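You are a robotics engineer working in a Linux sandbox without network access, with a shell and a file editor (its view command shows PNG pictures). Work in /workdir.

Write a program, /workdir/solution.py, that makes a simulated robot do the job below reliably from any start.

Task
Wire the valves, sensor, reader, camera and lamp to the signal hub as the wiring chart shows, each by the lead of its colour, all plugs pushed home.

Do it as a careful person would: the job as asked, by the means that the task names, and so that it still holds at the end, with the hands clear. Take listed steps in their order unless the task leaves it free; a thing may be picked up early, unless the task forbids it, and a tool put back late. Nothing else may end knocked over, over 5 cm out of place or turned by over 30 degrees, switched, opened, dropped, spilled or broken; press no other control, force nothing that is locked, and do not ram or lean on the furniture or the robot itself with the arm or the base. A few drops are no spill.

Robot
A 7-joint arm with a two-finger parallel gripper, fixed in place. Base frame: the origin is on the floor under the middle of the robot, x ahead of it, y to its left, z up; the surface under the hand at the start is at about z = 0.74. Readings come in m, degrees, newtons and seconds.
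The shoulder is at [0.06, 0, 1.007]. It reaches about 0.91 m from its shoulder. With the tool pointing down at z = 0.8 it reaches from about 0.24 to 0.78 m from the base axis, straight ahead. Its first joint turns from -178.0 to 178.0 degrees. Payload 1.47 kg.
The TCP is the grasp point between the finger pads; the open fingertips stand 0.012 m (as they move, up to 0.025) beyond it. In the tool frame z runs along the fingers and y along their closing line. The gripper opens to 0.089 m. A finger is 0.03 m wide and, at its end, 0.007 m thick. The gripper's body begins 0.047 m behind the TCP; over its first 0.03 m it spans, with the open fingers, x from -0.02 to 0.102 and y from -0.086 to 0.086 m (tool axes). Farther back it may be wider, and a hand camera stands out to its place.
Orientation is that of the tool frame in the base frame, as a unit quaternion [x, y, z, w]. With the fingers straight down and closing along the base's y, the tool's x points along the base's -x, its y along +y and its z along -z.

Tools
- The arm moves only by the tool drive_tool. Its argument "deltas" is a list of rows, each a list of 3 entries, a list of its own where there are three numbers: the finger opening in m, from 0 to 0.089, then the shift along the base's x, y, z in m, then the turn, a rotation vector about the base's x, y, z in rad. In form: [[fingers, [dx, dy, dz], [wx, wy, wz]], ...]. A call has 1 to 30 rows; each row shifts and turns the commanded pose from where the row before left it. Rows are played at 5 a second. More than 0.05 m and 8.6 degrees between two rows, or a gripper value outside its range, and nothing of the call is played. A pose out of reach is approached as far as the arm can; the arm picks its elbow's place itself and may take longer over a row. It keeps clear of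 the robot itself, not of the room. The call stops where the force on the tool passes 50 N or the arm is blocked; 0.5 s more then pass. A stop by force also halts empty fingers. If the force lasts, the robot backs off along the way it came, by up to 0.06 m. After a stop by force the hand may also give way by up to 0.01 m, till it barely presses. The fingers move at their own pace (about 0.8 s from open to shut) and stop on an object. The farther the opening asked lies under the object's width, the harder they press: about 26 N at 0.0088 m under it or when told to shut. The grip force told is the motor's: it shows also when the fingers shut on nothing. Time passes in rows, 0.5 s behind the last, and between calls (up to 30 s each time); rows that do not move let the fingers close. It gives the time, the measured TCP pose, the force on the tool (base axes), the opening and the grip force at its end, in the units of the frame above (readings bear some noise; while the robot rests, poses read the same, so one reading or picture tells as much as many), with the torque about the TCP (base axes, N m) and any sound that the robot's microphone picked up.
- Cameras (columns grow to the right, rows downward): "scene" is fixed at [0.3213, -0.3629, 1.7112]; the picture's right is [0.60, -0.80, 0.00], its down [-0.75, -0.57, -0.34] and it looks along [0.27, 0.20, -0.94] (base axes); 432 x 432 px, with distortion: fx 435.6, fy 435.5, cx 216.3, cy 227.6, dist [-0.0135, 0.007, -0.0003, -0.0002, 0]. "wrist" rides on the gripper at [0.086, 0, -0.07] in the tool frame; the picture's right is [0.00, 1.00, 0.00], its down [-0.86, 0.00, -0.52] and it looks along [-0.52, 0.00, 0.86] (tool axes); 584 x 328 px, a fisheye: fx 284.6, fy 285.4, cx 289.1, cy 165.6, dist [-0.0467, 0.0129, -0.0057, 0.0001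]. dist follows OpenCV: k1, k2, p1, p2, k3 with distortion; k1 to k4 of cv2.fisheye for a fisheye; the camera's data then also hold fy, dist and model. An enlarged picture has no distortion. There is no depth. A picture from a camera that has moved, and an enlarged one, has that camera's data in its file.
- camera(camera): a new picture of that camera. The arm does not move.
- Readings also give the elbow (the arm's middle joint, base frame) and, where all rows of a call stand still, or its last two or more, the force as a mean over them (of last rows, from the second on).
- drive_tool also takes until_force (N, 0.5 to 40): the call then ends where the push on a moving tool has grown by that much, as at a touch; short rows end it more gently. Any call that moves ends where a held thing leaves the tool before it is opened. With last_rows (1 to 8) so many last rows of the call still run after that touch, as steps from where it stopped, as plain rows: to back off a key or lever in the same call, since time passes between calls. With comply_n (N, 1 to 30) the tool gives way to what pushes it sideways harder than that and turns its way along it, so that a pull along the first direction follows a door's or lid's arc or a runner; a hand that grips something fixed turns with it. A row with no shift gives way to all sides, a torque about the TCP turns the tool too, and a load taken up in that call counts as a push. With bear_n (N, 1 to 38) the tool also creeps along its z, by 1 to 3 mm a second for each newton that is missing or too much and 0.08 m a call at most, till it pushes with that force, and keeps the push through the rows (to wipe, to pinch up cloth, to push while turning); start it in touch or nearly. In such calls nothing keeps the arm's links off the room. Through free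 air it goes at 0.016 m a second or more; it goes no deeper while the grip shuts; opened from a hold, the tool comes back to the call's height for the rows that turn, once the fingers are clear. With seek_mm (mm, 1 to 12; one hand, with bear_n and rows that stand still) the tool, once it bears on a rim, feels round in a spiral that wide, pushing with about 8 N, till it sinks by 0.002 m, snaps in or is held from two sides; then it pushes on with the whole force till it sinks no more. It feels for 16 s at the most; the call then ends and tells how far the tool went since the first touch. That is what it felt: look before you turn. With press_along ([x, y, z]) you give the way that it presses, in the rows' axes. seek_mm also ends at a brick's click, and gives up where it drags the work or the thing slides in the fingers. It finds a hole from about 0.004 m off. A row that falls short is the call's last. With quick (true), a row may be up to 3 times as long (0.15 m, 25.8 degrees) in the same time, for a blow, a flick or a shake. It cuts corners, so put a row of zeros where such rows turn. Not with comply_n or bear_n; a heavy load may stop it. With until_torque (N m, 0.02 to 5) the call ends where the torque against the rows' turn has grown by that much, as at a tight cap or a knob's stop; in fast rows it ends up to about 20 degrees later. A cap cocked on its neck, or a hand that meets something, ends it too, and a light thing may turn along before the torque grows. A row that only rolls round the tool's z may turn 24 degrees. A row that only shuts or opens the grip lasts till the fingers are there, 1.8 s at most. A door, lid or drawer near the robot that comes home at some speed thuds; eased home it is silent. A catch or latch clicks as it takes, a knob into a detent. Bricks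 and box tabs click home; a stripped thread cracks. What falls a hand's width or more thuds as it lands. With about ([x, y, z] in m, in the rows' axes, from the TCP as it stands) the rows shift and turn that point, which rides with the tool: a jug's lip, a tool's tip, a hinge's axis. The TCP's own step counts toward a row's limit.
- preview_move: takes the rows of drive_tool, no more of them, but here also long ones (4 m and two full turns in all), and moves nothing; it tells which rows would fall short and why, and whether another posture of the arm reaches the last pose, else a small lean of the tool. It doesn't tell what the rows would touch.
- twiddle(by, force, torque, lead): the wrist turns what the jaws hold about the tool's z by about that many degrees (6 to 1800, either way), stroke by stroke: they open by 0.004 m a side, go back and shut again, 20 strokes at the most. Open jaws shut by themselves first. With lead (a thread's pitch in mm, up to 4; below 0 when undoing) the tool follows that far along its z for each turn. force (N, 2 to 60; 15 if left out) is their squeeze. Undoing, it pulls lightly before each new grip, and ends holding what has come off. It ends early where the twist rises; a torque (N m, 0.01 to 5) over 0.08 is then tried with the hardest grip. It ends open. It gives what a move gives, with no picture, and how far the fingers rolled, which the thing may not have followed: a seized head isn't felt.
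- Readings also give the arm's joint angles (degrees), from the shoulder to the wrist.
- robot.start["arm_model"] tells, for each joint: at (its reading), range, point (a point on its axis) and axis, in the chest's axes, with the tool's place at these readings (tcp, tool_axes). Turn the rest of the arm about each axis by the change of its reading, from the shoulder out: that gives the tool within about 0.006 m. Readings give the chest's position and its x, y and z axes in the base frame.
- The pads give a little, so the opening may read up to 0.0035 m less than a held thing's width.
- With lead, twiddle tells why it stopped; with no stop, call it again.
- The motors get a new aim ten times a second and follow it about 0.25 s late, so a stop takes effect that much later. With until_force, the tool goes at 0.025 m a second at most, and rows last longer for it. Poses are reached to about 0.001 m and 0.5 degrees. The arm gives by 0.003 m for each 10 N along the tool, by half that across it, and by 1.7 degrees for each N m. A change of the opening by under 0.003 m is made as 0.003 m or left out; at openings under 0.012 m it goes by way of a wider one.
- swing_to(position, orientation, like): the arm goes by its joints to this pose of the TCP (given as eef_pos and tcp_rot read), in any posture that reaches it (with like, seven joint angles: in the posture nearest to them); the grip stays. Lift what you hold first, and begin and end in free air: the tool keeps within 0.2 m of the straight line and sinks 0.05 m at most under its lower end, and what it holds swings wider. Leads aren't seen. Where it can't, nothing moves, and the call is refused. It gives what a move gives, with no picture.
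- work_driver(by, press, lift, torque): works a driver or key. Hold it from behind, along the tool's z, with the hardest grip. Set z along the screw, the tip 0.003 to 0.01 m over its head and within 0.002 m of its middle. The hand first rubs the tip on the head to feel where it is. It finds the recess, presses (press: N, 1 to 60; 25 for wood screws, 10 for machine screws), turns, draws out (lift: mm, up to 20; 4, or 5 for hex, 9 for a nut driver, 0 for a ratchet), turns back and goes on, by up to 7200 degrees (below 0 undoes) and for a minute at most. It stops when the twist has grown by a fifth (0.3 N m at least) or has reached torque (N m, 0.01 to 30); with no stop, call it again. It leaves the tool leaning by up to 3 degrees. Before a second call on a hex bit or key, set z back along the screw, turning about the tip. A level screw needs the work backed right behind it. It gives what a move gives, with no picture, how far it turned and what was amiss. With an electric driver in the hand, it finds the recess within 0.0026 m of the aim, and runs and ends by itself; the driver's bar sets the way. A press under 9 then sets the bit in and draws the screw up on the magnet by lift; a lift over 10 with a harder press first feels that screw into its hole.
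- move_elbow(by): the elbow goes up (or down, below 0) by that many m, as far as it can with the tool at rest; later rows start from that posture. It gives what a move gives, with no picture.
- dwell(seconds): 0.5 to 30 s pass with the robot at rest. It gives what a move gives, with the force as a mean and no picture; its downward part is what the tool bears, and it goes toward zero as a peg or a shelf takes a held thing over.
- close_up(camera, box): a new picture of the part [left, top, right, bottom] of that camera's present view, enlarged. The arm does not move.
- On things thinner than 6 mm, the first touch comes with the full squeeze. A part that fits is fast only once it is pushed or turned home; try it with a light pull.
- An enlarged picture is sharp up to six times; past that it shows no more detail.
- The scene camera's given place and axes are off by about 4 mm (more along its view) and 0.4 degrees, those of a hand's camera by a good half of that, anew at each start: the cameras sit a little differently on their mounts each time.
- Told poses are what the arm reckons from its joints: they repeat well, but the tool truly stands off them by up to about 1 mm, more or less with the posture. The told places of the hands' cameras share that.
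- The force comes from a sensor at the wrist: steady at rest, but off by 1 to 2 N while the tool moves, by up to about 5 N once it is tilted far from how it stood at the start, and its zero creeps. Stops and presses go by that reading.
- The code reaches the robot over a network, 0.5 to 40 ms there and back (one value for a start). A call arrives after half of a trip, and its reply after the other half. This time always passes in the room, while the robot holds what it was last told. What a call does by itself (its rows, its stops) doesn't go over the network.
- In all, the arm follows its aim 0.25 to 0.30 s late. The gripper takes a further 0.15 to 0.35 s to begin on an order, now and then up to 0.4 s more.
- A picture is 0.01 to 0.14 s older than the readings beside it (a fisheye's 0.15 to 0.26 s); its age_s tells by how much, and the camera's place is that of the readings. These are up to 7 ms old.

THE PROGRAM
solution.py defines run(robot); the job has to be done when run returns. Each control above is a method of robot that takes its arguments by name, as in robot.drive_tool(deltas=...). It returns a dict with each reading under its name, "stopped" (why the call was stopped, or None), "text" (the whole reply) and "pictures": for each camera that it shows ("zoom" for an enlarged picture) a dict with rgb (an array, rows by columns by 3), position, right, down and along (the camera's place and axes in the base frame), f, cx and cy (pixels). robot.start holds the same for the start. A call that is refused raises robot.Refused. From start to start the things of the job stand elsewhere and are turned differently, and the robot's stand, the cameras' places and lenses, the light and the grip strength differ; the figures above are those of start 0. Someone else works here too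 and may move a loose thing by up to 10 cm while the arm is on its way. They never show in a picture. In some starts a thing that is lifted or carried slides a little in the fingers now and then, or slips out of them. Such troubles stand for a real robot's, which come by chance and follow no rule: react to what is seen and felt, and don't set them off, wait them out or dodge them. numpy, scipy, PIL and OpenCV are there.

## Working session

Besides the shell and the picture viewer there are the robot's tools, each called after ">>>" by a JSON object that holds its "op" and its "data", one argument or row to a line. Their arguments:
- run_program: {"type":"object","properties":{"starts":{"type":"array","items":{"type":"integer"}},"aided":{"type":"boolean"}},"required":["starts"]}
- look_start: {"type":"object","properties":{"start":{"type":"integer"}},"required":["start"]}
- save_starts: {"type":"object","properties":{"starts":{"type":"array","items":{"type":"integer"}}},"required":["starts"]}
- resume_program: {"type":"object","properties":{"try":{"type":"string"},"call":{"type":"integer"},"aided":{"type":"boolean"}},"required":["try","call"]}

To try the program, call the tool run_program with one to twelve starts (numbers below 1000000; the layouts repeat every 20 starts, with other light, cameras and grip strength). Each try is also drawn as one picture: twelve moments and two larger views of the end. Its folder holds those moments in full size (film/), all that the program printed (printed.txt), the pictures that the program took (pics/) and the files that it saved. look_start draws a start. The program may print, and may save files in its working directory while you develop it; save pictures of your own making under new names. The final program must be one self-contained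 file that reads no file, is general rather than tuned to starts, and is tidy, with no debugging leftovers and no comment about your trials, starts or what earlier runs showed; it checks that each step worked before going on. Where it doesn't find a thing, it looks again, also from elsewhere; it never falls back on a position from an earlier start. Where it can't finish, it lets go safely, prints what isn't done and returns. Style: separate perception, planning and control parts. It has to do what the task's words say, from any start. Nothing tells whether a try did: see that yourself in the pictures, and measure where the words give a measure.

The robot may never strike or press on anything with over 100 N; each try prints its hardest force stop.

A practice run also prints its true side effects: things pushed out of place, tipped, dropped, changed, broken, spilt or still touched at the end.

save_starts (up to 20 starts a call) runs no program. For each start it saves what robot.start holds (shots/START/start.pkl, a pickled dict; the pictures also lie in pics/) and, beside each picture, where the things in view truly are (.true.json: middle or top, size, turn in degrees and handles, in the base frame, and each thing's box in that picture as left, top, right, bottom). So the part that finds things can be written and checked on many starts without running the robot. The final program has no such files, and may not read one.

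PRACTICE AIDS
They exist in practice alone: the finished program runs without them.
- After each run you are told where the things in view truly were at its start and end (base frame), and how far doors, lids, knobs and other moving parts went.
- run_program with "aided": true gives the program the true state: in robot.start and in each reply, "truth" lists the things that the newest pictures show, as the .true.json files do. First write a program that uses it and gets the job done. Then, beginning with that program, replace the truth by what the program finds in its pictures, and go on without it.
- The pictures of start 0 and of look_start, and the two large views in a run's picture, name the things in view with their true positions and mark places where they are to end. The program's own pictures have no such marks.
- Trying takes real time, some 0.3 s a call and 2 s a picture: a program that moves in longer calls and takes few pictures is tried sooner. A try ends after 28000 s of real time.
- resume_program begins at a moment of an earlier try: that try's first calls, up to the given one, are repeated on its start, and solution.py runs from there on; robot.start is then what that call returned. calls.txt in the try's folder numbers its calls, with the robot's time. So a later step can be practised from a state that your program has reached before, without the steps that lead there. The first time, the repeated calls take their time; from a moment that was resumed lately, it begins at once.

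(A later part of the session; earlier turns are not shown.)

```bash
cd /workdir && cat src/60_hand.py src/70_job.py dev/tail.py dev/lib.py dev/sub.py dev/log.sh
```

```text
# ======================================================================================
# Control: the hand
# ======================================================================================

SHUT = 0.0
RELEASE_GAP = 0.008
STILL = ([0.0] * 3, [0.0] * 3)
SWING_PLACE = (0.44, 0.0, 1.03)


class Hand:
    """The arm, the gripper and the camera on it."""

    def __init__(self, robot):
        self.robot = robot
        self.reading = robot.start
        self.opening = WIDE_OPEN
        self.posture = None
        self.wide = View(robot.start["pictures"]["wrist"])
        self.mount = invert(self.pose) @ self.wide.told
        self.mount_error = np.zeros(6)
        self.balance = np.ones(3)

    @property
    def pose(self):
        return frame(self.reading["eef_pos"], Rotation.from_quat(self.reading["tcp_rot"]).as_matrix())

    @property
    def force(self):
        return np.array(self.reading.get("mean force", self.reading["force"]), float)

    @property
    def width(self):
        return self.reading["opening"]

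    def drive(self, steps, **options):
        """Play rows of a shift and a turn. False where the robot stopped them early."""
        rows = [[float(self.opening), list(map(float, move)), list(map(float, spin))] for move, spin in steps]
        for first in range(0, len(rows), 30):
            self.reading = self.robot.drive_tool(deltas=rows[first:first + 30], **options)
            if "out of reach" in self.reading["text"]:
                raise Trouble("a pose is out of reach")
            if self.reading["stopped"]:
                return False
        return True

    def steps(self, waypoints, stride, swivel):
        steps = []
        for start, end in zip((self.pose, *waypoints), waypoints):
            move, spin = end[:3, 3] - start[:3, 3], rotation_between(start, end)
            count = int(max(np.linalg.norm(move) / stride, np.degrees(np.linalg.norm(spin)) / swivel)) + 1
            steps += [(move / count, spin / count)] * count
        return steps

    def move(self, *waypoints, stride=0.04, rest=1):
        """Go through free air."""
        if not self.drive(self.steps(waypoints, stride, 7.0) + [STILL] * rest):
            raise Trouble(f"the arm was stopped: {self.reading['stopped']}")

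    def feel(self, *waypoints, force, stride=0.005):
        """Go slowly until the way ends or something resists. True where the way was free."""
        return self.drive(self.steps(waypoints, stride, 3.0), until_force=force)

    def settle(self, target, within=0.0003):
        """Work off what the joints' friction has left of the way to a pose."""
        for _ in range(4):
            if distance(self.pose, target) < within and np.linalg.norm(rotation_between(self.pose, target)) < 0.007:
                return
            self.move(target, stride=0.01)

    def reaches(self, *waypoints):
        steps = self.steps(waypoints, 1.0, 90.0)
        rows = [[float(self.opening), list(map(float, move)), list(map(float, spin))] for move, spin in steps]
        return self.robot.preview_move(deltas=rows)["text"]

    def set_fingers(self, opening):
        self.opening = opening
        self.drive([STILL] * 3)

    def take_posture(self, posture):
        """Bring the elbow to one side, high over the table and well back from the rail."""
        if posture is self.posture:
            return
        target = frame(SWING_PLACE) @ leaning(20)
        if self.posture is not None:
            self.move(frame((0.0, 0.0, max(0.95 - self.pose[2, 3], 0.0))) @ self.pose, target, rest=0)
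        self.reading = self.robot.swing_to(position=list(SWING_PLACE), like=list(posture),
                                           orientation=list(Rotation.from_matrix(target[:3, :3]).as_quat()))
        self.posture = posture

    def viewpoint(self, point, span, lean, yaw, rise=0.0):
        """The tool's pose from which a point shows span away, rise degrees above the picture's middle."""
        tool = turn("z", yaw) @ leaning(lean)
        seen = apply(tool @ self.mount @ turn("x", rise), [0.0, 0.0, span])
        return frame(np.asarray(point) - seen) @ tool

    def view_of(self, reply):
        return View(next(iter(reply["pictures"].values())), self.mount_error, self.balance)

    def look(self):
        return self.view_of(self.robot.camera(camera="wrist"))

    def look_closely(self, point, radius):
        """An enlarged picture of what lies within a radius of a point."""
        camera = self.pose @ self.mount @ nudge(self.mount_error)
        half = int(np.clip(radius * self.wide.focal[0] / distance(camera, frame(point)), 50, 160))
        column, row = np.clip(self.wide.project(point, camera), half, self.wide.size - half).astype(int).tolist()
        box = [column - half, row - half, column + half, row + half]
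        return self.view_of(self.robot.close_up(camera="wrist", box=box))


# ======================================================================================
# The job
# ======================================================================================

PUSH_FORCE = 22.0
CARRY_HEIGHT = 0.068
TRAVEL_HEIGHT = 0.13


def survey(hand):
    """Find the sockets, calibrate the camera on them and read the chart. Gives the rail and the leads."""
    hand.opening = WIDE_OPEN
    hand.take_posture(ELBOW_RIGHT)
    for across in (-0.04, 0.12, -0.16):
        hand.move(hand.viewpoint((0.70, across, TABLE_GUESS + SOCKET_HEIGHT), 0.34, 25, 0))
        face = find_hub(hand.look())
        if face is not None:
            break
    else:
        raise Trouble("the hub was not found")

    def look_at(offset, span, lean, yaw, radius):
        point = apply(face, offset)
        tool = hand.viewpoint(point, span, lean, yaw_of(face) + yaw, rise=6.0)
        hand.take_posture(choose_posture([tool], hand.posture))
        hand.move(tool, rest=2)
        return hand.look_closely(point, radius)

    chart = look_at((0.14, 0.0, 0.15), 0.46, 45, 0, 0.23)
    views = [look_at((0.0, across, 0.0), span, lean, yaw, 0.15) for across, span, lean, yaw in (
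        (0.0, 0.32, 44, 0), (0.0, 0.22, 28, 0), (0.0, 0.30, 3, 0), (0.0, 0.27, 28, -32), (0.23, 0.25, 33, 0),
        (-0.23, 0.25, 33, 0), (0.0, 0.27, 28, 35))]
    _, face, places, _ = calibrate(views, face, HUB_PLACES)
    face = face @ shift(y=places.mean())
    places = list(places - places.mean())
    for pose, _ in itertools.chain(*(scan_face(view, face) for view in views)):
        place = (invert(face) @ pose)[1, 3]
        if np.abs(np.subtract(places, place)).min() > 0.02:
            places.append(place)
    hand.mount_error, face, places, kinds = calibrate(views, face, places)
    hand.balance = white_balance(views[1], face)
    sockets = [Socket(face @ shift(y=place), kind) for place, kind in zip(places, kinds)]
    rail = Rail(face, sockets[:len(HUB_PLACES)], [socket for socket in sockets[len(HUB_PLACES):] if socket.kind])
    for number, socket in enumerate(rail.hub, 1):
        socket.name = f"hub {number}"
    chart.pose = chart.told @ nudge(hand.mount_error)
    chart.rgb *= hand.balance
    rows = read_chart(chart, rail)
    if len(rows) != len(rail.hub) or len(rows) > len(rail.devices):
        raise Trouble("the chart's rows and the devices' sockets do not tally")
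    return rail, match_chart(rows, rail, views)


class Wiring:
    """Plugs the leads in, one end after the other."""

    def __init__(self, hand, rail, leads):
        self.hand, self.rail, self.leads = hand, rail, leads

    def travel(self, tool, rest=1):
        """Go to a pose with empty fingers, over the top of the plugs and cords."""
        self.hand.take_posture(choose_posture([tool], self.hand.posture))
        self.hand.move(tool, rest=rest)

    def look_down(self, point):
        """The wide picture of the table around a point, from as steeply above as the arm can."""
        point = (*point[:2], self.rail.table)
        self.hand.opening = 0.03
        self.travel(self.hand.viewpoint(point, 0.27, least_lean(point), bearing(point), rise=12.0), rest=2)
        table_map = TableMap(self.hand.look(), self.rail)
        return table_map

    def scan_table(self):
        for across in (-0.24, 0.0, 0.22):
            table_map = self.look_down(apply(self.rail.pose, (-0.11, across, 0.0)))
            for lead in self.leads:
                found = [pose for score, pose in table_map.find_plugs(lead.colour, lead.kind.width) if score > 0.72]
                if len(found) > len(lead.last_seen):
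                    lead.last_seen = found[:2]

    def find(self, lead):
        """The lead's loose plugs and the map that shows them."""
        count = len(lead.open_sockets)
        middle = np.mean([pose[:3, 3] for pose in lead.last_seen or [s.pose @ shift(-0.1) for s in lead.sockets]], axis=0)
        for offset in ((-0.02, 0), (0.03, 0.05), (-0.12, -0.05), (-0.05, 0.15), (-0.05, -0.15)):
            point = middle + [*offset, 0]
            point[0] = min(point[0], self.rail.pose[0, 3] - 0.05)
            table_map = self.look_down(point)
            found = [pose for score, pose in table_map.find_plugs(lead.colour, lead.kind.width) if score > 0.6]
            if len(found) >= count:
                lead.last_seen = found[:count]
                return table_map
        raise Trouble(f"the {lead.colour} lead's plugs were not found")

    def inspect(self, lead, plug, socket):
        """Look at a lying plug from above and from behind. Gives its pose, the obstacles and the clutter."""
        hand, width = self.hand, lead.kind.width
        middle = apply(plug, (-0.03, 0.0, 0.0))
        above = hand.look_closely(middle, 0.07)
        plug, _ = fit_plug([above], plug, lead.colour, width, ON_TABLE)
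        lean = max(least_lean(plug[:3, 3]), 8.0)
        hover = frame((0, 0, 0.07)) @ tool_around(plug, self.rail.table, 0.02, lean)
        hand.take_posture(choose_posture([hover, socket.pose @ leaning(lean)], hand.posture))
        hand.move(hover, rest=2)
        behind = hand.look_closely(middle, 0.06)
        plug, share = fit_plug([behind], plug, lead.colour, width, ON_TABLE)
        if share < 0.5:
            raise Trouble(f"the {lead.colour} plug is not where it was")
        maps = [TableMap(view, self.rail) for view in (above, behind)]
        boxes = rail_boxes(self.rail)
        for other in self.leads:
            for score, pose in maps[0].find_plugs(other.colour, other.kind.width):
                if score > 0.7 and distance(pose, plug) > 0.01:
                    pose, _ = fit_plug([above], pose, other.colour, other.kind.width, ON_TABLE)
                    boxes += plug_boxes(pose, other.kind.width)
        return plug, boxes, Clutter(maps)

    def take(self, lead, plug, grip):
        """Shut the fingers on a lying plug. Gives its pose in the tool's frame."""
        hand = self.hand
        hand.opening = grip.opening
        hand.move(grip.tool @ shift(z=-0.06), grip.tool @ shift(z=-0.045), rest=0)
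        hand.feel(grip.tool @ shift(z=-0.021), force=4.0)
        hand.settle(grip.tool @ shift(z=-0.020), 0.0005)
        if not hand.feel(grip.tool, force=3.0, stride=0.003):
            short = -(invert(grip.tool) @ hand.pose)[2, 3]
            hand.move(hand.pose @ shift(z=-0.0012))
            if short > 0.005:
                raise Trouble("a finger came down on something")
        hand.set_fingers(SHUT)
        if abs(hand.width - lead.kind.width) > 0.0015:
            raise Trouble(f"the fingers did not shut on the {lead.colour} plug alone")
        held = invert(hand.pose) @ plug
        pitch = np.degrees(np.arctan2(-held[2, 0], held[0, 0]))
        return shift(held[0, 3], 0.0, held[2, 3]) @ turn("y", pitch)

    def carry(self, lead, held, socket):
        """Bring the held plug to just before and below its socket, where the camera sees both."""
        hand, rail = self.hand, self.rail
        start = invert(rail.pose) @ hand.pose @ held
        before = -lead.kind.tip - 0.021
        up = CARRY_HEIGHT - SOCKET_HEIGHT
        back = min(start[0, 3], before - 0.01)
        along = rail.along(socket.pose)
        path = [level((back, start[1, 3], up), yaw_of(start)), shift(back, along, up),
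                shift(before, along, up), shift(before, along, -0.009)]
        if not hand.feel(*[rail.pose @ pose @ invert(held) for pose in path], force=6.0, stride=0.02):
            raise Trouble(f"the {lead.colour} plug was lost or held back on its way")
        hand.drive([STILL])

    def aim(self, lead, held, socket):
        """Measure the plug in the fingers and the socket's mouth in one picture."""
        hand = self.hand
        view = hand.look_closely(apply(hand.pose @ held, (-0.008, 0.0, 0.004)), 0.03)
        plug, share = fit_held_plug(view, hand.pose @ held, lead.colour, lead.kind.width)
        if share < 0.55:
            raise Trouble(f"the {lead.colour} plug does not sit well in the fingers")
        mouth = measure_mouth(view, socket.pose, 0.003)
        return invert(hand.pose) @ plug, socket.pose if mouth is None else mouth[0]

    def push_home(self, lead, held, mouth):
        """Push the held plug into a socket. True where it went all the way."""
        hand, tip = self.hand, lead.kind.tip

        def tool_at(gap):
            return mouth @ shift(-gap) @ invert(held)

        hand.move(tool_at(tip + 0.012), stride=0.01)
        for search in ({}, {"seek_mm": 4}):
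            hand.move(tool_at(tip + 0.007), stride=0.005)
            hand.settle(tool_at(tip + 0.004))
            hand.drive([STILL] * 2)
            free = hand.force
            hand.drive([STILL] * (2 if search else 12), bear_n=PUSH_FORCE, press_along=list(mouth[:3, 0]), **search)
            gap = -(invert(mouth) @ hand.pose @ held)[0, 3]
            self.ease_off(free, mouth[:3, 0])
            if gap < 0.003:
                return True
        return False

    def ease_off(self, free, inward):
        """Give way until the arm presses only lightly, so that it does not spring when it lets go."""
        for _ in range(5):
            load = self.hand.force - free + 1.5 * inward
            if np.linalg.norm(load) < 2.5:
                return
            self.hand.drive([(0.00028 * load, np.zeros(3)), STILL, STILL])

    def let_go(self):
        hand = self.hand
        if hand.opening == SHUT:
            hand.set_fingers(max(hand.width, 0.015) + RELEASE_GAP)
        hand.move(hand.pose @ shift(z=-0.06), stride=0.02)

    def put_down(self, held):
        """Lay the held plug on the table, a little back from the rail."""
        hand, rail = self.hand, self.rail
        plug = invert(rail.pose) @ hand.pose @ held
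        back = min(plug[0, 3], -0.09)
        hand.feel(rail.pose @ shift(back, plug[1, 3], plug[2, 3]) @ invert(held), force=8.0)
        hand.feel(rail.pose @ shift(back, plug[1, 3], BODY_HEIGHT / 2 - SOCKET_HEIGHT) @ invert(held), force=3.0)

    def gap_at(self, lead, mouth):
        """How far the plug stands out of a socket, or None where none is seen there."""
        view = self.hand.look_closely(apply(mouth, (-0.016, 0.0, 0.0)), 0.04)
        plug, share = fit_plug([view], mouth, lead.colour, lead.kind.width, IN_SOCKET)
        return -(invert(mouth) @ plug)[0, 3] if share > 0.5 else None

    def plug_in(self, lead):
        """Plug in one more end of a lead."""
        self.find(lead)
        plug, socket = pairings(lead, lead.last_seen, self.rail)[0]
        plug, boxes, clutter = self.inspect(lead, plug, socket)
        grips = plan_grips(plug, lead, socket, self.rail, boxes, clutter)
        if not grips:
            raise Trouble(f"there is no room to take the {lead.colour} plug")
        held = None
        try:
            held = self.take(lead, plug, grips[0])
            self.carry(lead, held, socket)
            held, mouth = self.aim(lead, held, socket)
            if not self.push_home(lead, held, mouth):
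                raise Trouble(f"the {lead.colour} plug did not go into {socket.name}")
        except Trouble:
            if held is not None and self.hand.width > 0.005:
                self.put_down(held)
            raise
        finally:
            self.let_go()
        self.gap_at(lead, mouth)
        socket.filled = True
        lead.last_seen = [pose for pose in lead.last_seen if distance(pose, plug) > 0.012]

    def run(self):
        self.scan_table()
        for lead in choose_lead(self.leads, self.rail):
            for _ in range(4):
                if lead.open_sockets:
                    try:
                        self.plug_in(lead)
                    except Trouble as trouble:
                        print(trouble)


def run(robot):
    hand = Hand(robot)
    rail, leads = survey(hand)
    Wiring(hand, rail, leads).run()
    hand.move(frame(SWING_PLACE) @ leaning(20))


# ---- development logging ----
import pickle as _pickle, time as _time, traceback as _tb
np.set_printoptions(precision=3, suppress=True, linewidth=200)
_T0 = _time.time(); _N = [0]; _PIC = [0]
def _show(p):
    e = Rotation.from_matrix(p[:3, :3]).as_euler('ZYX', degrees=True)
    return f'({p[0,3]*1e3:.1f},{p[1,3]*1e3:.1f},{p[2,3]*1e3:.1f} y{e[0]:.1f} p{e[1]:.1f} r{e[2]:.1f})'
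def _fmt(x):
    if isinstance(x, np.ndarray) and x.shape == (4, 4): return _show(x)
    if isinstance(x, Grip): return f'Grip({_show(x.tool @ invert(leaning(0)))} o{x.opening*1e3:.1f} c{x.cost:.2f})'
    if isinstance(x, Lead): return x.colour
    if isinstance(x, Socket): return x.name
    if isinstance(x, (list, tuple)): return '[' + ', '.join(_fmt(y) for y in x[:6]) + (f' ..{len(x)}' if len(x) > 6 else '') + ']'
    if isinstance(x, (float, np.floating)): return f'{x:.4f}'
    if isinstance(x, np.ndarray) and x.size > 20: return f'<{x.shape}>'
    if isinstance(x, (str, int, bool, np.bool_, np.ndarray, type(None))): return str(x)
    if isinstance(x, View): return f'pic{getattr(x, "n", "?")}'
    return type(x).__name__
class _Robot:
    def __init__(s, r): s.r = r; s.start = r.start; s.Refused = r.Refused
    def __getattr__(s, name):
        def call(**kw):
            t = _time.time(); rep = getattr(s.r, name)(**kw); _N[0] += 1
            opts = {k: v for k, v in kw.items() if k not in ('deltas', 'press_along', 'orientation', 'camera')}
            line = f'    #{_N[0]} {name} {len(kw.get("deltas", ""))} {opts} {_time.time() - t:.1f}s'
            if 'eef_pos' in rep:
                T = frame(rep['eef_pos'], Rotation.from_quat(rep['tcp_rot']).as_matrix())
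                line += f' t={rep.get("time_s")} {_show(T @ invert(leaning(0)))} F{np.array(rep.get("mean force", rep["force"]))} o{rep["opening"]*1e3:.1f} j{np.round(rep["joint angles"]).astype(int)}'
            known = ('time_s', 'eef_pos', 'tcp_rot', 'force', 'mean force', 'moment', 'opening', 'grip_force', 'joint angles', 'elbow', 'chest', 'joints allow')
            if not rep.get('pictures'): line += ' ' + ' | '.join(l for l in rep['text'].split('\n') if not l.startswith(known))
            if rep.get('stopped'): line += ' STOPPED ' + str(rep['stopped'])
            for c, p in (rep.get('pictures') or {}).items():
                p = dict(p); _PIC[0] = _N[0]; cv2.imwrite(f'p{_N[0]:04d}.png', p.pop('rgb')[..., ::-1]); _pickle.dump(p, open(f'p{_N[0]:04d}.pkl', 'wb'))
            print(line, flush=True)
            return rep
        return call
_view_of = Hand.view_of
def _vo(self, reply):
    v = _view_of(self, reply); v.n = _PIC[0]; return v
Hand.view_of = _vo
_DEPTH = [0]
def _trace(owner, name, enter=False, quiet=False):
    f = owner.get(name) if isinstance(owner, dict) else getattr(owner, name, None)
    if f is None: return
    def g(*a, **k):
        if enter: print(f'> {name} {_fmt(a[1:])} [{_time.time() - _T0:.0f}s]', flush=True)
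        t = _time.process_time(); _DEPTH[0] += quiet
        try: r = f(*a, **k)
        finally: _DEPTH[0] -= quiet
        if not _DEPTH[0] and (r is not None or not enter): print(f'  {name}{"" if enter else _fmt(a)[:170]} = {_fmt(r)} cpu{_time.process_time() - t:.1f}', flush=True)
        return r
    if isinstance(owner, dict): owner[name] = g
    else: setattr(owner, name, g)
for _n in ('find_hub', 'calibrate', 'read_chart', 'fit_plug', 'plan_grips', 'plan_tows', 'plan_spot', 'choose_lead', 'plan_order', 'match_chart', 'pairings'): _trace(globals(), _n)
for _n in ('fit_held_plug', 'fit_seated_plug'): _trace(globals(), _n, quiet=True)
_trace(TableMap, 'find_plugs')
for _n, _f in list(vars(Wiring).items()):
    if callable(_f) and not _n.startswith('_') and _n not in ('travel',): _trace(Wiring, _n, enter=True)
_survey = survey
def survey(hand):
    r = _survey(hand); rail, leads = r
    print('SURVEY', _show(rail.pose), hand.mount_error * 1e3, hand.balance, [(l.colour, [(s.name, round(rail.along(s.pose), 4)) for s in l.sockets], PLUG_KINDS.index(l.kind)) for l in leads])
    _pickle.dump(dict(face=rail.pose, mount=hand.mount_error, balance=hand.balance, hand_mount=hand.mount, hub=[(s.pose, PLUG_KINDS.index(s.kind)) for s in rail.hub], dev=[(s.pose, PLUG_KINDS.index(s.kind)) for s in rail.devices],
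                      leads=[(l.colour, [rail.sockets.index(s) for s in l.sockets]) for l in leads]), open('survey.pkl', 'wb'))
    return r
_run = run
def run(robot):
    try: _run(_Robot(robot))
    except Exception: _tb.print_exc(file=__import__('sys').stdout)
    print('END', round(_time.time() - _T0), 's real')
import sys,time,pickle,glob,json
exec(''.join(open(f).read() for f in sorted(glob.glob('/workdir/src/[0-8]*.py'))))
np.set_printoptions(precision=3, suppress=True, linewidth=180)
from geo import sheet
def P(p): return list(pickle.load(open(p,'rb'))['pictures'].values())[0]
def show(p):
    e=Rotation.from_matrix(p[:3,:3]).as_euler('ZYX',degrees=True); return f'({p[0,3]*1e3:.1f},{p[1,3]*1e3:.1f},{p[2,3]*1e3:.1f} y{e[0]:.1f} p{e[1]:.1f} r{e[2]:.1f})'
OFF=[.1,.06,.02,-.02,-.06,-.1]; DEV=[.297,.253,.178,-.17,-.238,-.306]
def mkrail(y,x=.709,yaw=0):
    f=level((x,y,.78),yaw); return Rail(f,[Socket(f@shift(y=o),PLUG_KINDS[0]) for o in OFF],[Socket(f@shift(y=o),PLUG_KINDS[0]) for o in DEV])
W=dict(red=.015,yellow=.015,green=.015,blue=.015,purple=.019,black=.019)
def draw(view,poses,im=None):
    im=np.clip(view.rgb,0,255).astype(np.uint8) if im is None else im
    for pose,w in poses:
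        pts,_=outline(view,pose,w)
        for u in view.project(apply(pose,pts)): cv2.circle(im,(int(u[0]*16),int(u[1]*16)),12,(255,0,255),-1,cv2.LINE_AA,4)
    return im
def PV(d,n,m=np.zeros(6),b=np.ones(3)):
    p=pickle.load(open(f'{d}/p{n:04d}.pkl','rb')); p['rgb']=cv2.imread(f'{d}/p{n:04d}.png')[...,::-1]; return View(p,m,b)
def load_survey(d):
    s=pickle.load(open(d+'/survey.pkl','rb')); rail=Rail(s['face'],[Socket(p,PLUG_KINDS[k],f'hub {i+1}') for i,(p,k) in enumerate(s['hub'])],[Socket(p,PLUG_KINDS[k]) for p,k in s['dev']])
    leads={c:Lead(c,[rail.sockets[i] for i in ii]) for c,ii in s['leads']}
    return rail,leads,(lambda n: PV(d,n,s['mount'],s['balance'])),s
def sub(p,*pairs):
    p='/workdir/src/'+p; s=open(p).read()
    for a,b in zip(pairs[::2],pairs[1::2]):
        assert s.count(a)==1,(p,a,s.count(a)); s=s.replace(a,b)
    open(p,'w').write(s)
def between(p,a,b,new):
    p='/workdir/src/'+p; s=open(p).read(); i=s.index(a); j=s.index(b,i) if b else len(s)
    open(p,'w').write(s[:i]+new+s[j:])
#!/bin/bash
grep -v "find_plugs.* = \[\] \|look_down = \|find = \|inspect = " runs/$1/printed.txt | sed -e 's/\[0.00[0-9]0, 0.00[0-9]*, 0.00[0-9]*, [0-9.]*, [0-9.]*, [0-9.]*\]//' -e 's/ cpu0\.[0-4]$//' -e 's/plan_grips\[.*\] = /plan_grips = /' -e 's/ p0.0 r0.0//g' | cut -c1-${2:-230}
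```

```bash
cd /workdir && ls runs runs/010* dev shots | head -120; ls shots/0; cat shots/0/pics/*scene*.true.json | head -c 3000
```

```text
dev:
a.png
b.png
ba.py
base.py
fitplug.py
geo.py
kin.py
lib.py
log.sh
only_survey.py
plugfit.pkl
sc0.png
sc1.png
sc2.png
sc3.png
sc4.png
sub.py
t1.py
t10.py
t2.py
t3.py
t4.py
t5.py
t6.py
t7.py
t8.py
t9.py
tail.py

runs:
002_start0
003_start0
004_start0
005_start0
006_start0
007_start0
008_start0
009_start0
009_start4
009_start9
010_start1
010_start2
010_start5

runs/010_start1:
calls.txt
film
film.png
p0003.pkl
p0003.png
p0005.pkl
p0005.png
p0007.pkl
p0007.png
p0009.pkl
p0009.png
p0011.pkl
p0011.png
p0013.pkl
p0013.png
p0015.pkl
p0015.png
p0019.pkl
p0019.png
p0021.pkl
p0021.png
p0023.pkl
p0023.png
p0025.pkl
p0025.png
p0027.pkl
p0027.png
p0029.pkl
p0029.png
p0030.pkl
p0030.png
p0034.pkl
p0034.png
p0036.pkl
p0036.png
p0037.pkl
p0037.png
p0039.pkl
p0039.png
p0041.pkl
p0041.png
p0042.pkl
p0042.png
p0044.pkl
p0044.png
p0046.pkl
p0046.png
p0047.pkl
p0047.png
p0049.pkl
p0049.png
p0051.pkl
p0051.png
p0052.pkl
p0052.png
p0054.pkl
p0054.png
p0056.pkl
p0056.png
p0057.pkl
p0057.png
p0059.pkl
p0059.png
p0061.pkl
p0061.png
p0062.pkl
p0062.png
p0064.pkl
p0064.png
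p0066.pkl
p0066.png
p0067.pkl
p0067.png
p0069.pkl
pics
start.pkl
{"time_s": 0.0, "things": [{"name": "red lead", "centre": [0.487, 0.058, 0.743], "corners": [[0.413, 0.048, 0.742], [0.579, 0.029, 0.747], [0.573, 0.055, 0.747], [0.42, 0.089, 0.742]], "top_z": 0.748, "box": [103, 191, 150, 240]}, {"name": "red plug", "centre": [0.596, 0.048, 0.747], "size": [0.015, 0.015, 0.052], "yaw": -107.0, "tilt": 90, "foot_top_z": [0.74, 0.755], "box": [140, 176, 157, 189]}, {"name": "red plug", "centre": [0.602, 0.024, 0.747], "size": [0.015, 0.015, 0.052], "yaw": -101.0, "tilt": 90, "foot_top_z": [0.74, 0.755], "box": [148, 179, 166, 193]}, {"name": "blue lead", "centre": [0.542, 0.125, 0.743], "corners": [[0.47, 0.131, 0.742], [0.475, 0.093, 0.742], [0.636, 0.113, 0.747], [0.629, 0.164, 0.747]], "top_z": 0.748}, {"name": "blue plug", "centre": [0.653, 0.168, 0.747], "size": [0.015, 0.015, 0.052], "yaw": -82.0, "tilt": 90, "foot_top_z": [0.74, 0.755]}, {"name": "blue plug", "centre": [0.66, 0.116, 0.747], "size": [0.015, 0.015, 0.052], "yaw": -82.0, "tilt": 90, "foot_top_z": [0.74, 0.755], "box": [137, 141, 150, 158]}, {"name": "yellow lead", "centre": [0.527, -0.035, 0.743], "corners": [[0.451, -0.05, 0.742], [0.617, -0.066, 0.747], [0.619, -0.014, 0.747], [0.457, -0.011, 0.742]], "top_z": 0.748, "box": [129, 190, 190, 253]}, {"name": "yellow plug", "centre": [0.646, -0.015, 0.747], "size": [0.015, 0.015, 0.057], "yaw": -93.0, "tilt": 90, "foot_top_z": [0.74, 0.755], "box": [172, 174, 188, 190]}, {"name": "yellow plug", "centre": [0.643, -0.067, 0.747], "size": [0.015, 0.015, 0.057], "yaw": -93.0, "tilt": 90, "foot_top_z": [0.74, 0.755], "box": [188, 186, 205, 203]}, {"name": "black lead", "centre": [0.498, -0.149, 0.743], "corners": [[0.422, -0.14, 0.742], [0.43, -0.181, 0.742],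 [0.593, -0.162, 0.747], [0.586, -0.111, 0.747]], "top_z": 0.748, "box": [162, 223, 216, 294]}, {"name": "black plug", "centre": [0.61, -0.108, 0.747], "size": [0.019, 0.015, 0.052], "yaw": -82.0, "tilt": 90, "foot_top_z": [0.74, 0.755], "box": [196, 204, 210, 223]}, {"name": "black plug", "centre": [0.616, -0.159, 0.747], "size": [0.019, 0.015, 0.052], "yaw": -82.0, "tilt": 90, "foot_top_z": [0.74, 0.755], "box": [215, 214, 229, 234]}, {"name": "green lead", "centre": [0.54, -0.42, 0.743], "corners": [[0.463, -0.422, 0.742], [0.476, -0.461, 0.742], [0.635, -0.421, 0.747], [0.621, -0.371, 0.747]], "top_z": 0.748, "box": [274, 276, 321, 355]}, {"name": "green plug", "centre": [0.645, -0.365, 0.747], "size": [0.015, 0.015, 0.052], "yaw": -75.0, "tilt": 90, "foot_top_z": [0.74, 0.755], "box": [296, 255, 307, 276]}, {"name": "green plug", "centre": [0.658, -0.415, 0.747], "size": [0.015, 0.015, 0.052], "yaw": -75.0, "tilt": 90, "foot_top_z": [0.74, 0.755], "box": [318, 263, 328, 284]}, {"name": "purple lead", "centre": [0.472, -0.25, 0.743], "corners": [[0.396, -0.261, 0.742], [0.56, -0.286, 0.747], [0.566, -0.234, 0.747], [0.405, -0.221, 0.742]], "top_z": 0.748, "box": [186, 259, 252, 328]}]}
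```

View /workdir/start0/pics/000_scene.png

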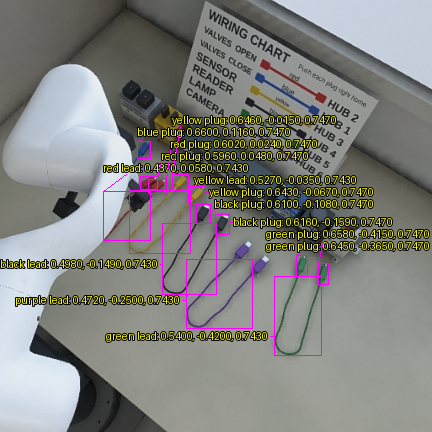

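View /workdir/runs/010_start1/film.png

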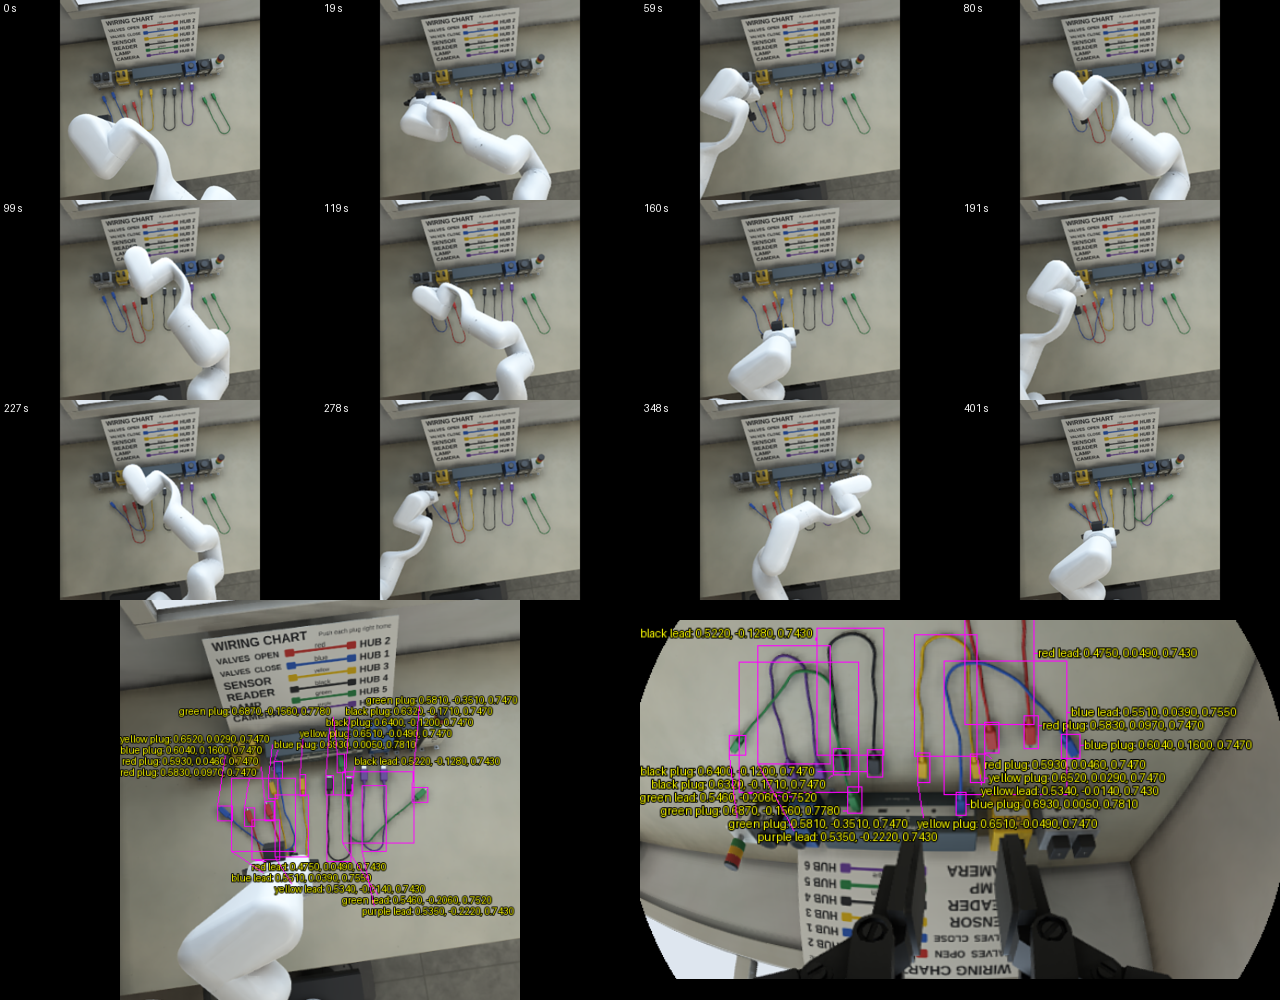

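```bash
cd /workdir && cat dev/t10.py; for s in 1 2 5; do echo == $s; dev/log.sh 010_start$s 200 | grep -n "^> take\|^> aim\|^> push\|^> gap\|fit_held\|gap_at =" ; done
```

```text
from lib import *
import re
def pose(x,y,z,yaw=0,p=0,r=0): return frame(np.array([x,y,z])/1e3,Rotation.from_euler('ZYX',[yaw,p,r],degrees=True).as_matrix())
def parse(t): return pose(*map(float,re.findall(r'-?[\d.]+',t)))
res={}
for run in ('010_start1','010_start2','010_start5'):
    d='../runs/'+run; rail,leads,V,s=load_survey(d); seen=[]
    for l in open(d+'/printed.txt'):
        m=re.match(r'  fit_plug\[\[pic(\d+)\], \(.*?\), (\w+), .*= \[\((.*?)\), ([\d.]+)\]',l)
        if not m or float(m[4])<.8: continue
        p=parse(m[3]); c=m[2]
        if p[2,3]>.755: continue
        v=V(int(m[1])); kind='hover' if distance(v.pose,p)<.2 else 'above'
        if any(k==kind and distance(p,q)<.005 for k,q in seen): continue
        seen.append((kind,p))
        g=level((p[0,3],p[1,3],rail.table+.0075),yaw_of(p))
        g,q=fit_plug([v],g,c,W[c],(.004,.004,1e-6,1e-3,1e-3,5))
        pts,n=outline(v,g,W[c]); px=v.project(apply(g,pts)); e,st=find_edges(v,c,px,n,3); miss=((e-px)*n).sum(1)/v.scale(g)*1e3
        body=pts[:,0]>=-.032; w=W[c]/2
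        G=dict(side=body&(abs(pts[:,1])>w-.0015)&(pts[:,0]<-.004)&(pts[:,0]>-.028),front=(pts[:,0]>-.003)&(abs(pts[:,1])<w-.003),rear=body&(pts[:,0]<-.029)&(abs(pts[:,1])<w-.002),
          fcorner=(pts[:,0]>-.003)&(abs(pts[:,1])>w-.002)&(abs(pts[:,1])<w-.0003),rcorner=body&(pts[:,0]<-.029)&(abs(pts[:,1])>w-.002)&(abs(pts[:,1])<w-.0003),boot=(pts[:,0]<-.0325)&(pts[:,0]>-.0425),bend=pts[:,0]<-.0425)
        res.setdefault((c,kind,run[-1]),[]).append([np.mean(miss[m]) if m.any() else np.nan for m in G.values()])
print(list(G))
for k in sorted(res): print(k,len(res[k]),np.nanmean(res[k],0).round(2))
== 1
221:> take [blue, (677.4,151.2,746.4 y15.7 p-0.4 r-0.1), Grip((652.5,144.2,769.1 y15.7 p-15.0 r0.0) o27.0 c0.56)] [184s]
234:> aim [blue, (-18.2,0.0,28.7 y180.0 p-14.8 r180.0), hub 1] [210s]
236:  fit_held_plug[pic85, (678.7,3.9,771.4 y-0.1 p-0.1 r0.2), blue, 0.0150] = [(679.8,3.4,771.6 y0.5 p-0.8 r0.0), 0.4923] cpu0.9
261:> take [blue, (662.7,202.7,746.1 y32.5 p0.7 r-0.4), Grip((636.3,185.9,769.1 y32.5 p-15.0 r0.0) o27.0 c0.88)] [248s]
273:> aim [blue, (-24.4,0.0,30.7 y180.0 p-15.8 r180.0), the blue lead's device] [280s]
275:  fit_held_plug[pic106, (679.2,157.6,770.7 y0.2 p0.1 r-0.1), blue, 0.0150] = [(679.7,156.7,771.8 y0.8 p-0.0 r-0.1), 0.3958] cpu0.5
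305:> take [blue, (625.2,-7.1,744.7 y-24.8 p-1.7 r-0.1), Grip((605.0,0.8,767.2 y-24.8 p-5.0 r0.0) o24.5 c2.54)] [318s]
319:> aim [blue, (-19.5,0.0,28.2 y180.0 p-3.3 r180.0), hub 1] [350s]
321:  fit_held_plug[pic129, (678.7,3.0,770.1 y-0.0 p0.2 r-0.1), blue, 0.0150] = [(679.1,2.2,770.5 y0.7 p-0.1 r0.0), 0.5556] cpu0.5
323:> push_home [blue, (-20.0,-0.9,27.8 y179.3 p-3.0 r-179.8), (709.6,3.9,779.7 y0.0)] [353s]
341:> gap_at [blue, (709.6,3.9,779.7 y0.0)] [381s]
344:  gap_at = -0.0004
364:> take [blue, (624.9,165.0,746.2 y34.3 p-0.1 r-0.3), Grip((601.8,149.3,769.7 y34.3 p-20.0 r0.0) o27.0 c1.23)] [403s]
375:> aim [blue, (-18.7,0.0,31.4 y180.0 p-20.2 r180.0), the blue lead's device] [438s]
377:  fit_held_plug[pic160, (679.5,156.1,771.0 y-0.1 p-0.2 r0.2), blue, 0.0150] = [(679.6,155.5,771.9 y0.7 p0.4 r0.1), 0.4741] cpu0.6
546:> take [green, (586.8,-316.8,744.7 y16.5 p-1.7 r-0.1), Grip((568.1,-322.4,766.0 y16.5) o27.0 c0.56)] [562s]
559:> aim [green, (-18.8,0.0,21.2 y180.0 p1.8 r180.0), hub 5] [608s]
561:  fit_held_plug[pic220, (678.6,-156.1,770.5 y0.0 p0.1 r-0.3), green, 0.0150] = [(679.5,-157.0,771.0 y0.2 p-7.7 r-0.2), 0.8011] cpu1.1
563:> push_home [green, (-19.7,-0.8,20.6 y179.8 p9.5 r-179.8), (709.7,-156.2,779.7 y0.0)] [612s]
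580:> gap_at [green, (709.7,-156.2,779.7 y0.0)] [640s]
== 2
210:> take [blue, (683.4,274.2,746.9 y29.1 p-0.3 r-0.1), Grip((657.8,260.0,769.7 y29.1 p-10.0 r0.0) o27.0 c0.57)] [184s]
223:> aim [blue, (-24.6,0.0,27.5 y180.0 p-9.9 r180.0), hub 1] [208s]
225:  fit_held_plug[pic85, (677.1,154.9,772.8 y0.0 p-0.2 r0.2), blue, 0.0150] = [(675.4,155.3,774.4 y-0.5 p1.3 r0.3), 0.3960] cpu0.7
269:> take [blue, (613.3,135.6,745.7 y-16.4 p1.8 r0.1), Grip((592.5,141.7,768.6 y-16.4 p-5.0 r0.0) o27.0 c2.46)] [252s]
282:> aim [blue, (-19.1,0.0,25.3 y180.0 p-6.7 r180.0), hub 1] [292s]
284:  fit_held_plug[pic113, (676.8,154.0,771.4 y-0.1 p-0.0 r-0.5), blue, 0.0150] = [(678.0,154.7,773.4 y-0.6 p-0.0 r-0.5), 0.5029] cpu0.5
496:> take [green, (666.2,-194.9,746.4 y1.7 p-2.7 r0.2), Grip((646.7,-195.4,767.4 y1.7) o27.0 c0.46)] [426s]
509:> aim [green, (-19.8,0.0,20.8 y180.0 p2.8 r180.0), hub 5] [461s]
511:  fit_held_plug[pic185, (677.4,-4.5,772.0 y0.3 p-0.0 r0.1), green, 0.0150] = [(677.9,-3.6,773.3 y-0.1 p-3.7 r-0.3), 0.7809] cpu0.9
513:> push_home [green, (-20.2,1.0,19.4 y-179.6 p6.5 r179.6), (707.9,-4.3,781.1 y0.0)] [463s]
530:> gap_at [green, (707.9,-4.3,781.1 y0.0)] [483s]
533:  gap_at = 0.0021
== 5
149:> take [blue, (678.1,214.1,746.9 y7.8 p-0.3 r0.1), Grip((656.7,211.2,767.7 y7.8 p-5.0 r-0.0) o27.0 c0.44)] [149s]
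162:> aim [blue, (-20.9,0.0,22.6 y180.0 p-4.7 r180.0), hub 1] [176s]
164:  fit_held_plug[pic65, (679.2,54.1,771.3 y0.3 p0.0 r-0.0), blue, 0.0150] = [(679.6,53.5,772.2 y1.9 p-0.9 r-0.3), 0.5333] cpu0.6
187:> take [blue, (670.1,268.3,747.2 y34.0 p0.3 r0.1), Grip((644.1,250.8,769.6 y34.0 p-15.0 r0.0) o27.0 c1.37)] [200s]
200:> aim [blue, (-24.5,0.0,30.7 y180.0 p-15.3 r180.0), the blue lead's device] [221s]
202:  fit_held_plug[pic85, (678.7,206.1,770.0 y-0.1 p0.1 r0.0), blue, 0.0150] = [(677.9,205.6,771.4 y0.7 p1.3 r-0.3), 0.4222] cpu0.8
504:> take [green, (598.0,-291.7,745.2 y18.9 p-1.0 r0.1), Grip((579.6,-298.1,766.5 y18.9) o27.0 c0.49)] [408s]
517:> aim [green, (-19.4,0.0,20.8 y180.0 p0.8 r180.0), hub 5] [453s]
519:  fit_held_plug[pic177, (678.7,-106.5,771.7 y0.0 p0.2 r-0.1), green, 0.0150] = [(679.9,-107.8,772.9 y0.8 p-8.5 r0.0), 0.7581] cpu0.8
521:> push_home [green, (-20.5,-1.3,19.7 y179.3 p9.6 r-179.8), (709.5,-106.1,780.4 y-0.0)] [455s]
540:> gap_at [green, (709.5,-106.1,780.4 y-0.0)] [481s]
543:  gap_at = 0.0060
```

```bash
cd /workdir/dev && python -c "
import cv2,numpy as np
L=[('010_start1',85),('010_start1',106),('010_start1',129),('010_start1',220),('010_start2',85),('010_start2',185),('010_start5',65),('010_start5',177)]
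ims=[cv2.imread(f'../runs/{r}/p{n:04d}.png') for r,n in L]
print([i.shape for i in ims])
ims=[cv2.resize(i,(400,400)) for i in ims]
cv2.imwrite('a.png',np.vstack([np.hstack(ims[:4]),np.hstack(ims[4:])]))
"
```

```text
[(584, 584, 3), (584, 584, 3), (584, 584, 3), (584, 584, 3), (584, 584, 3), (584, 584, 3), (584, 584, 3), (584, 584, 3)]
```

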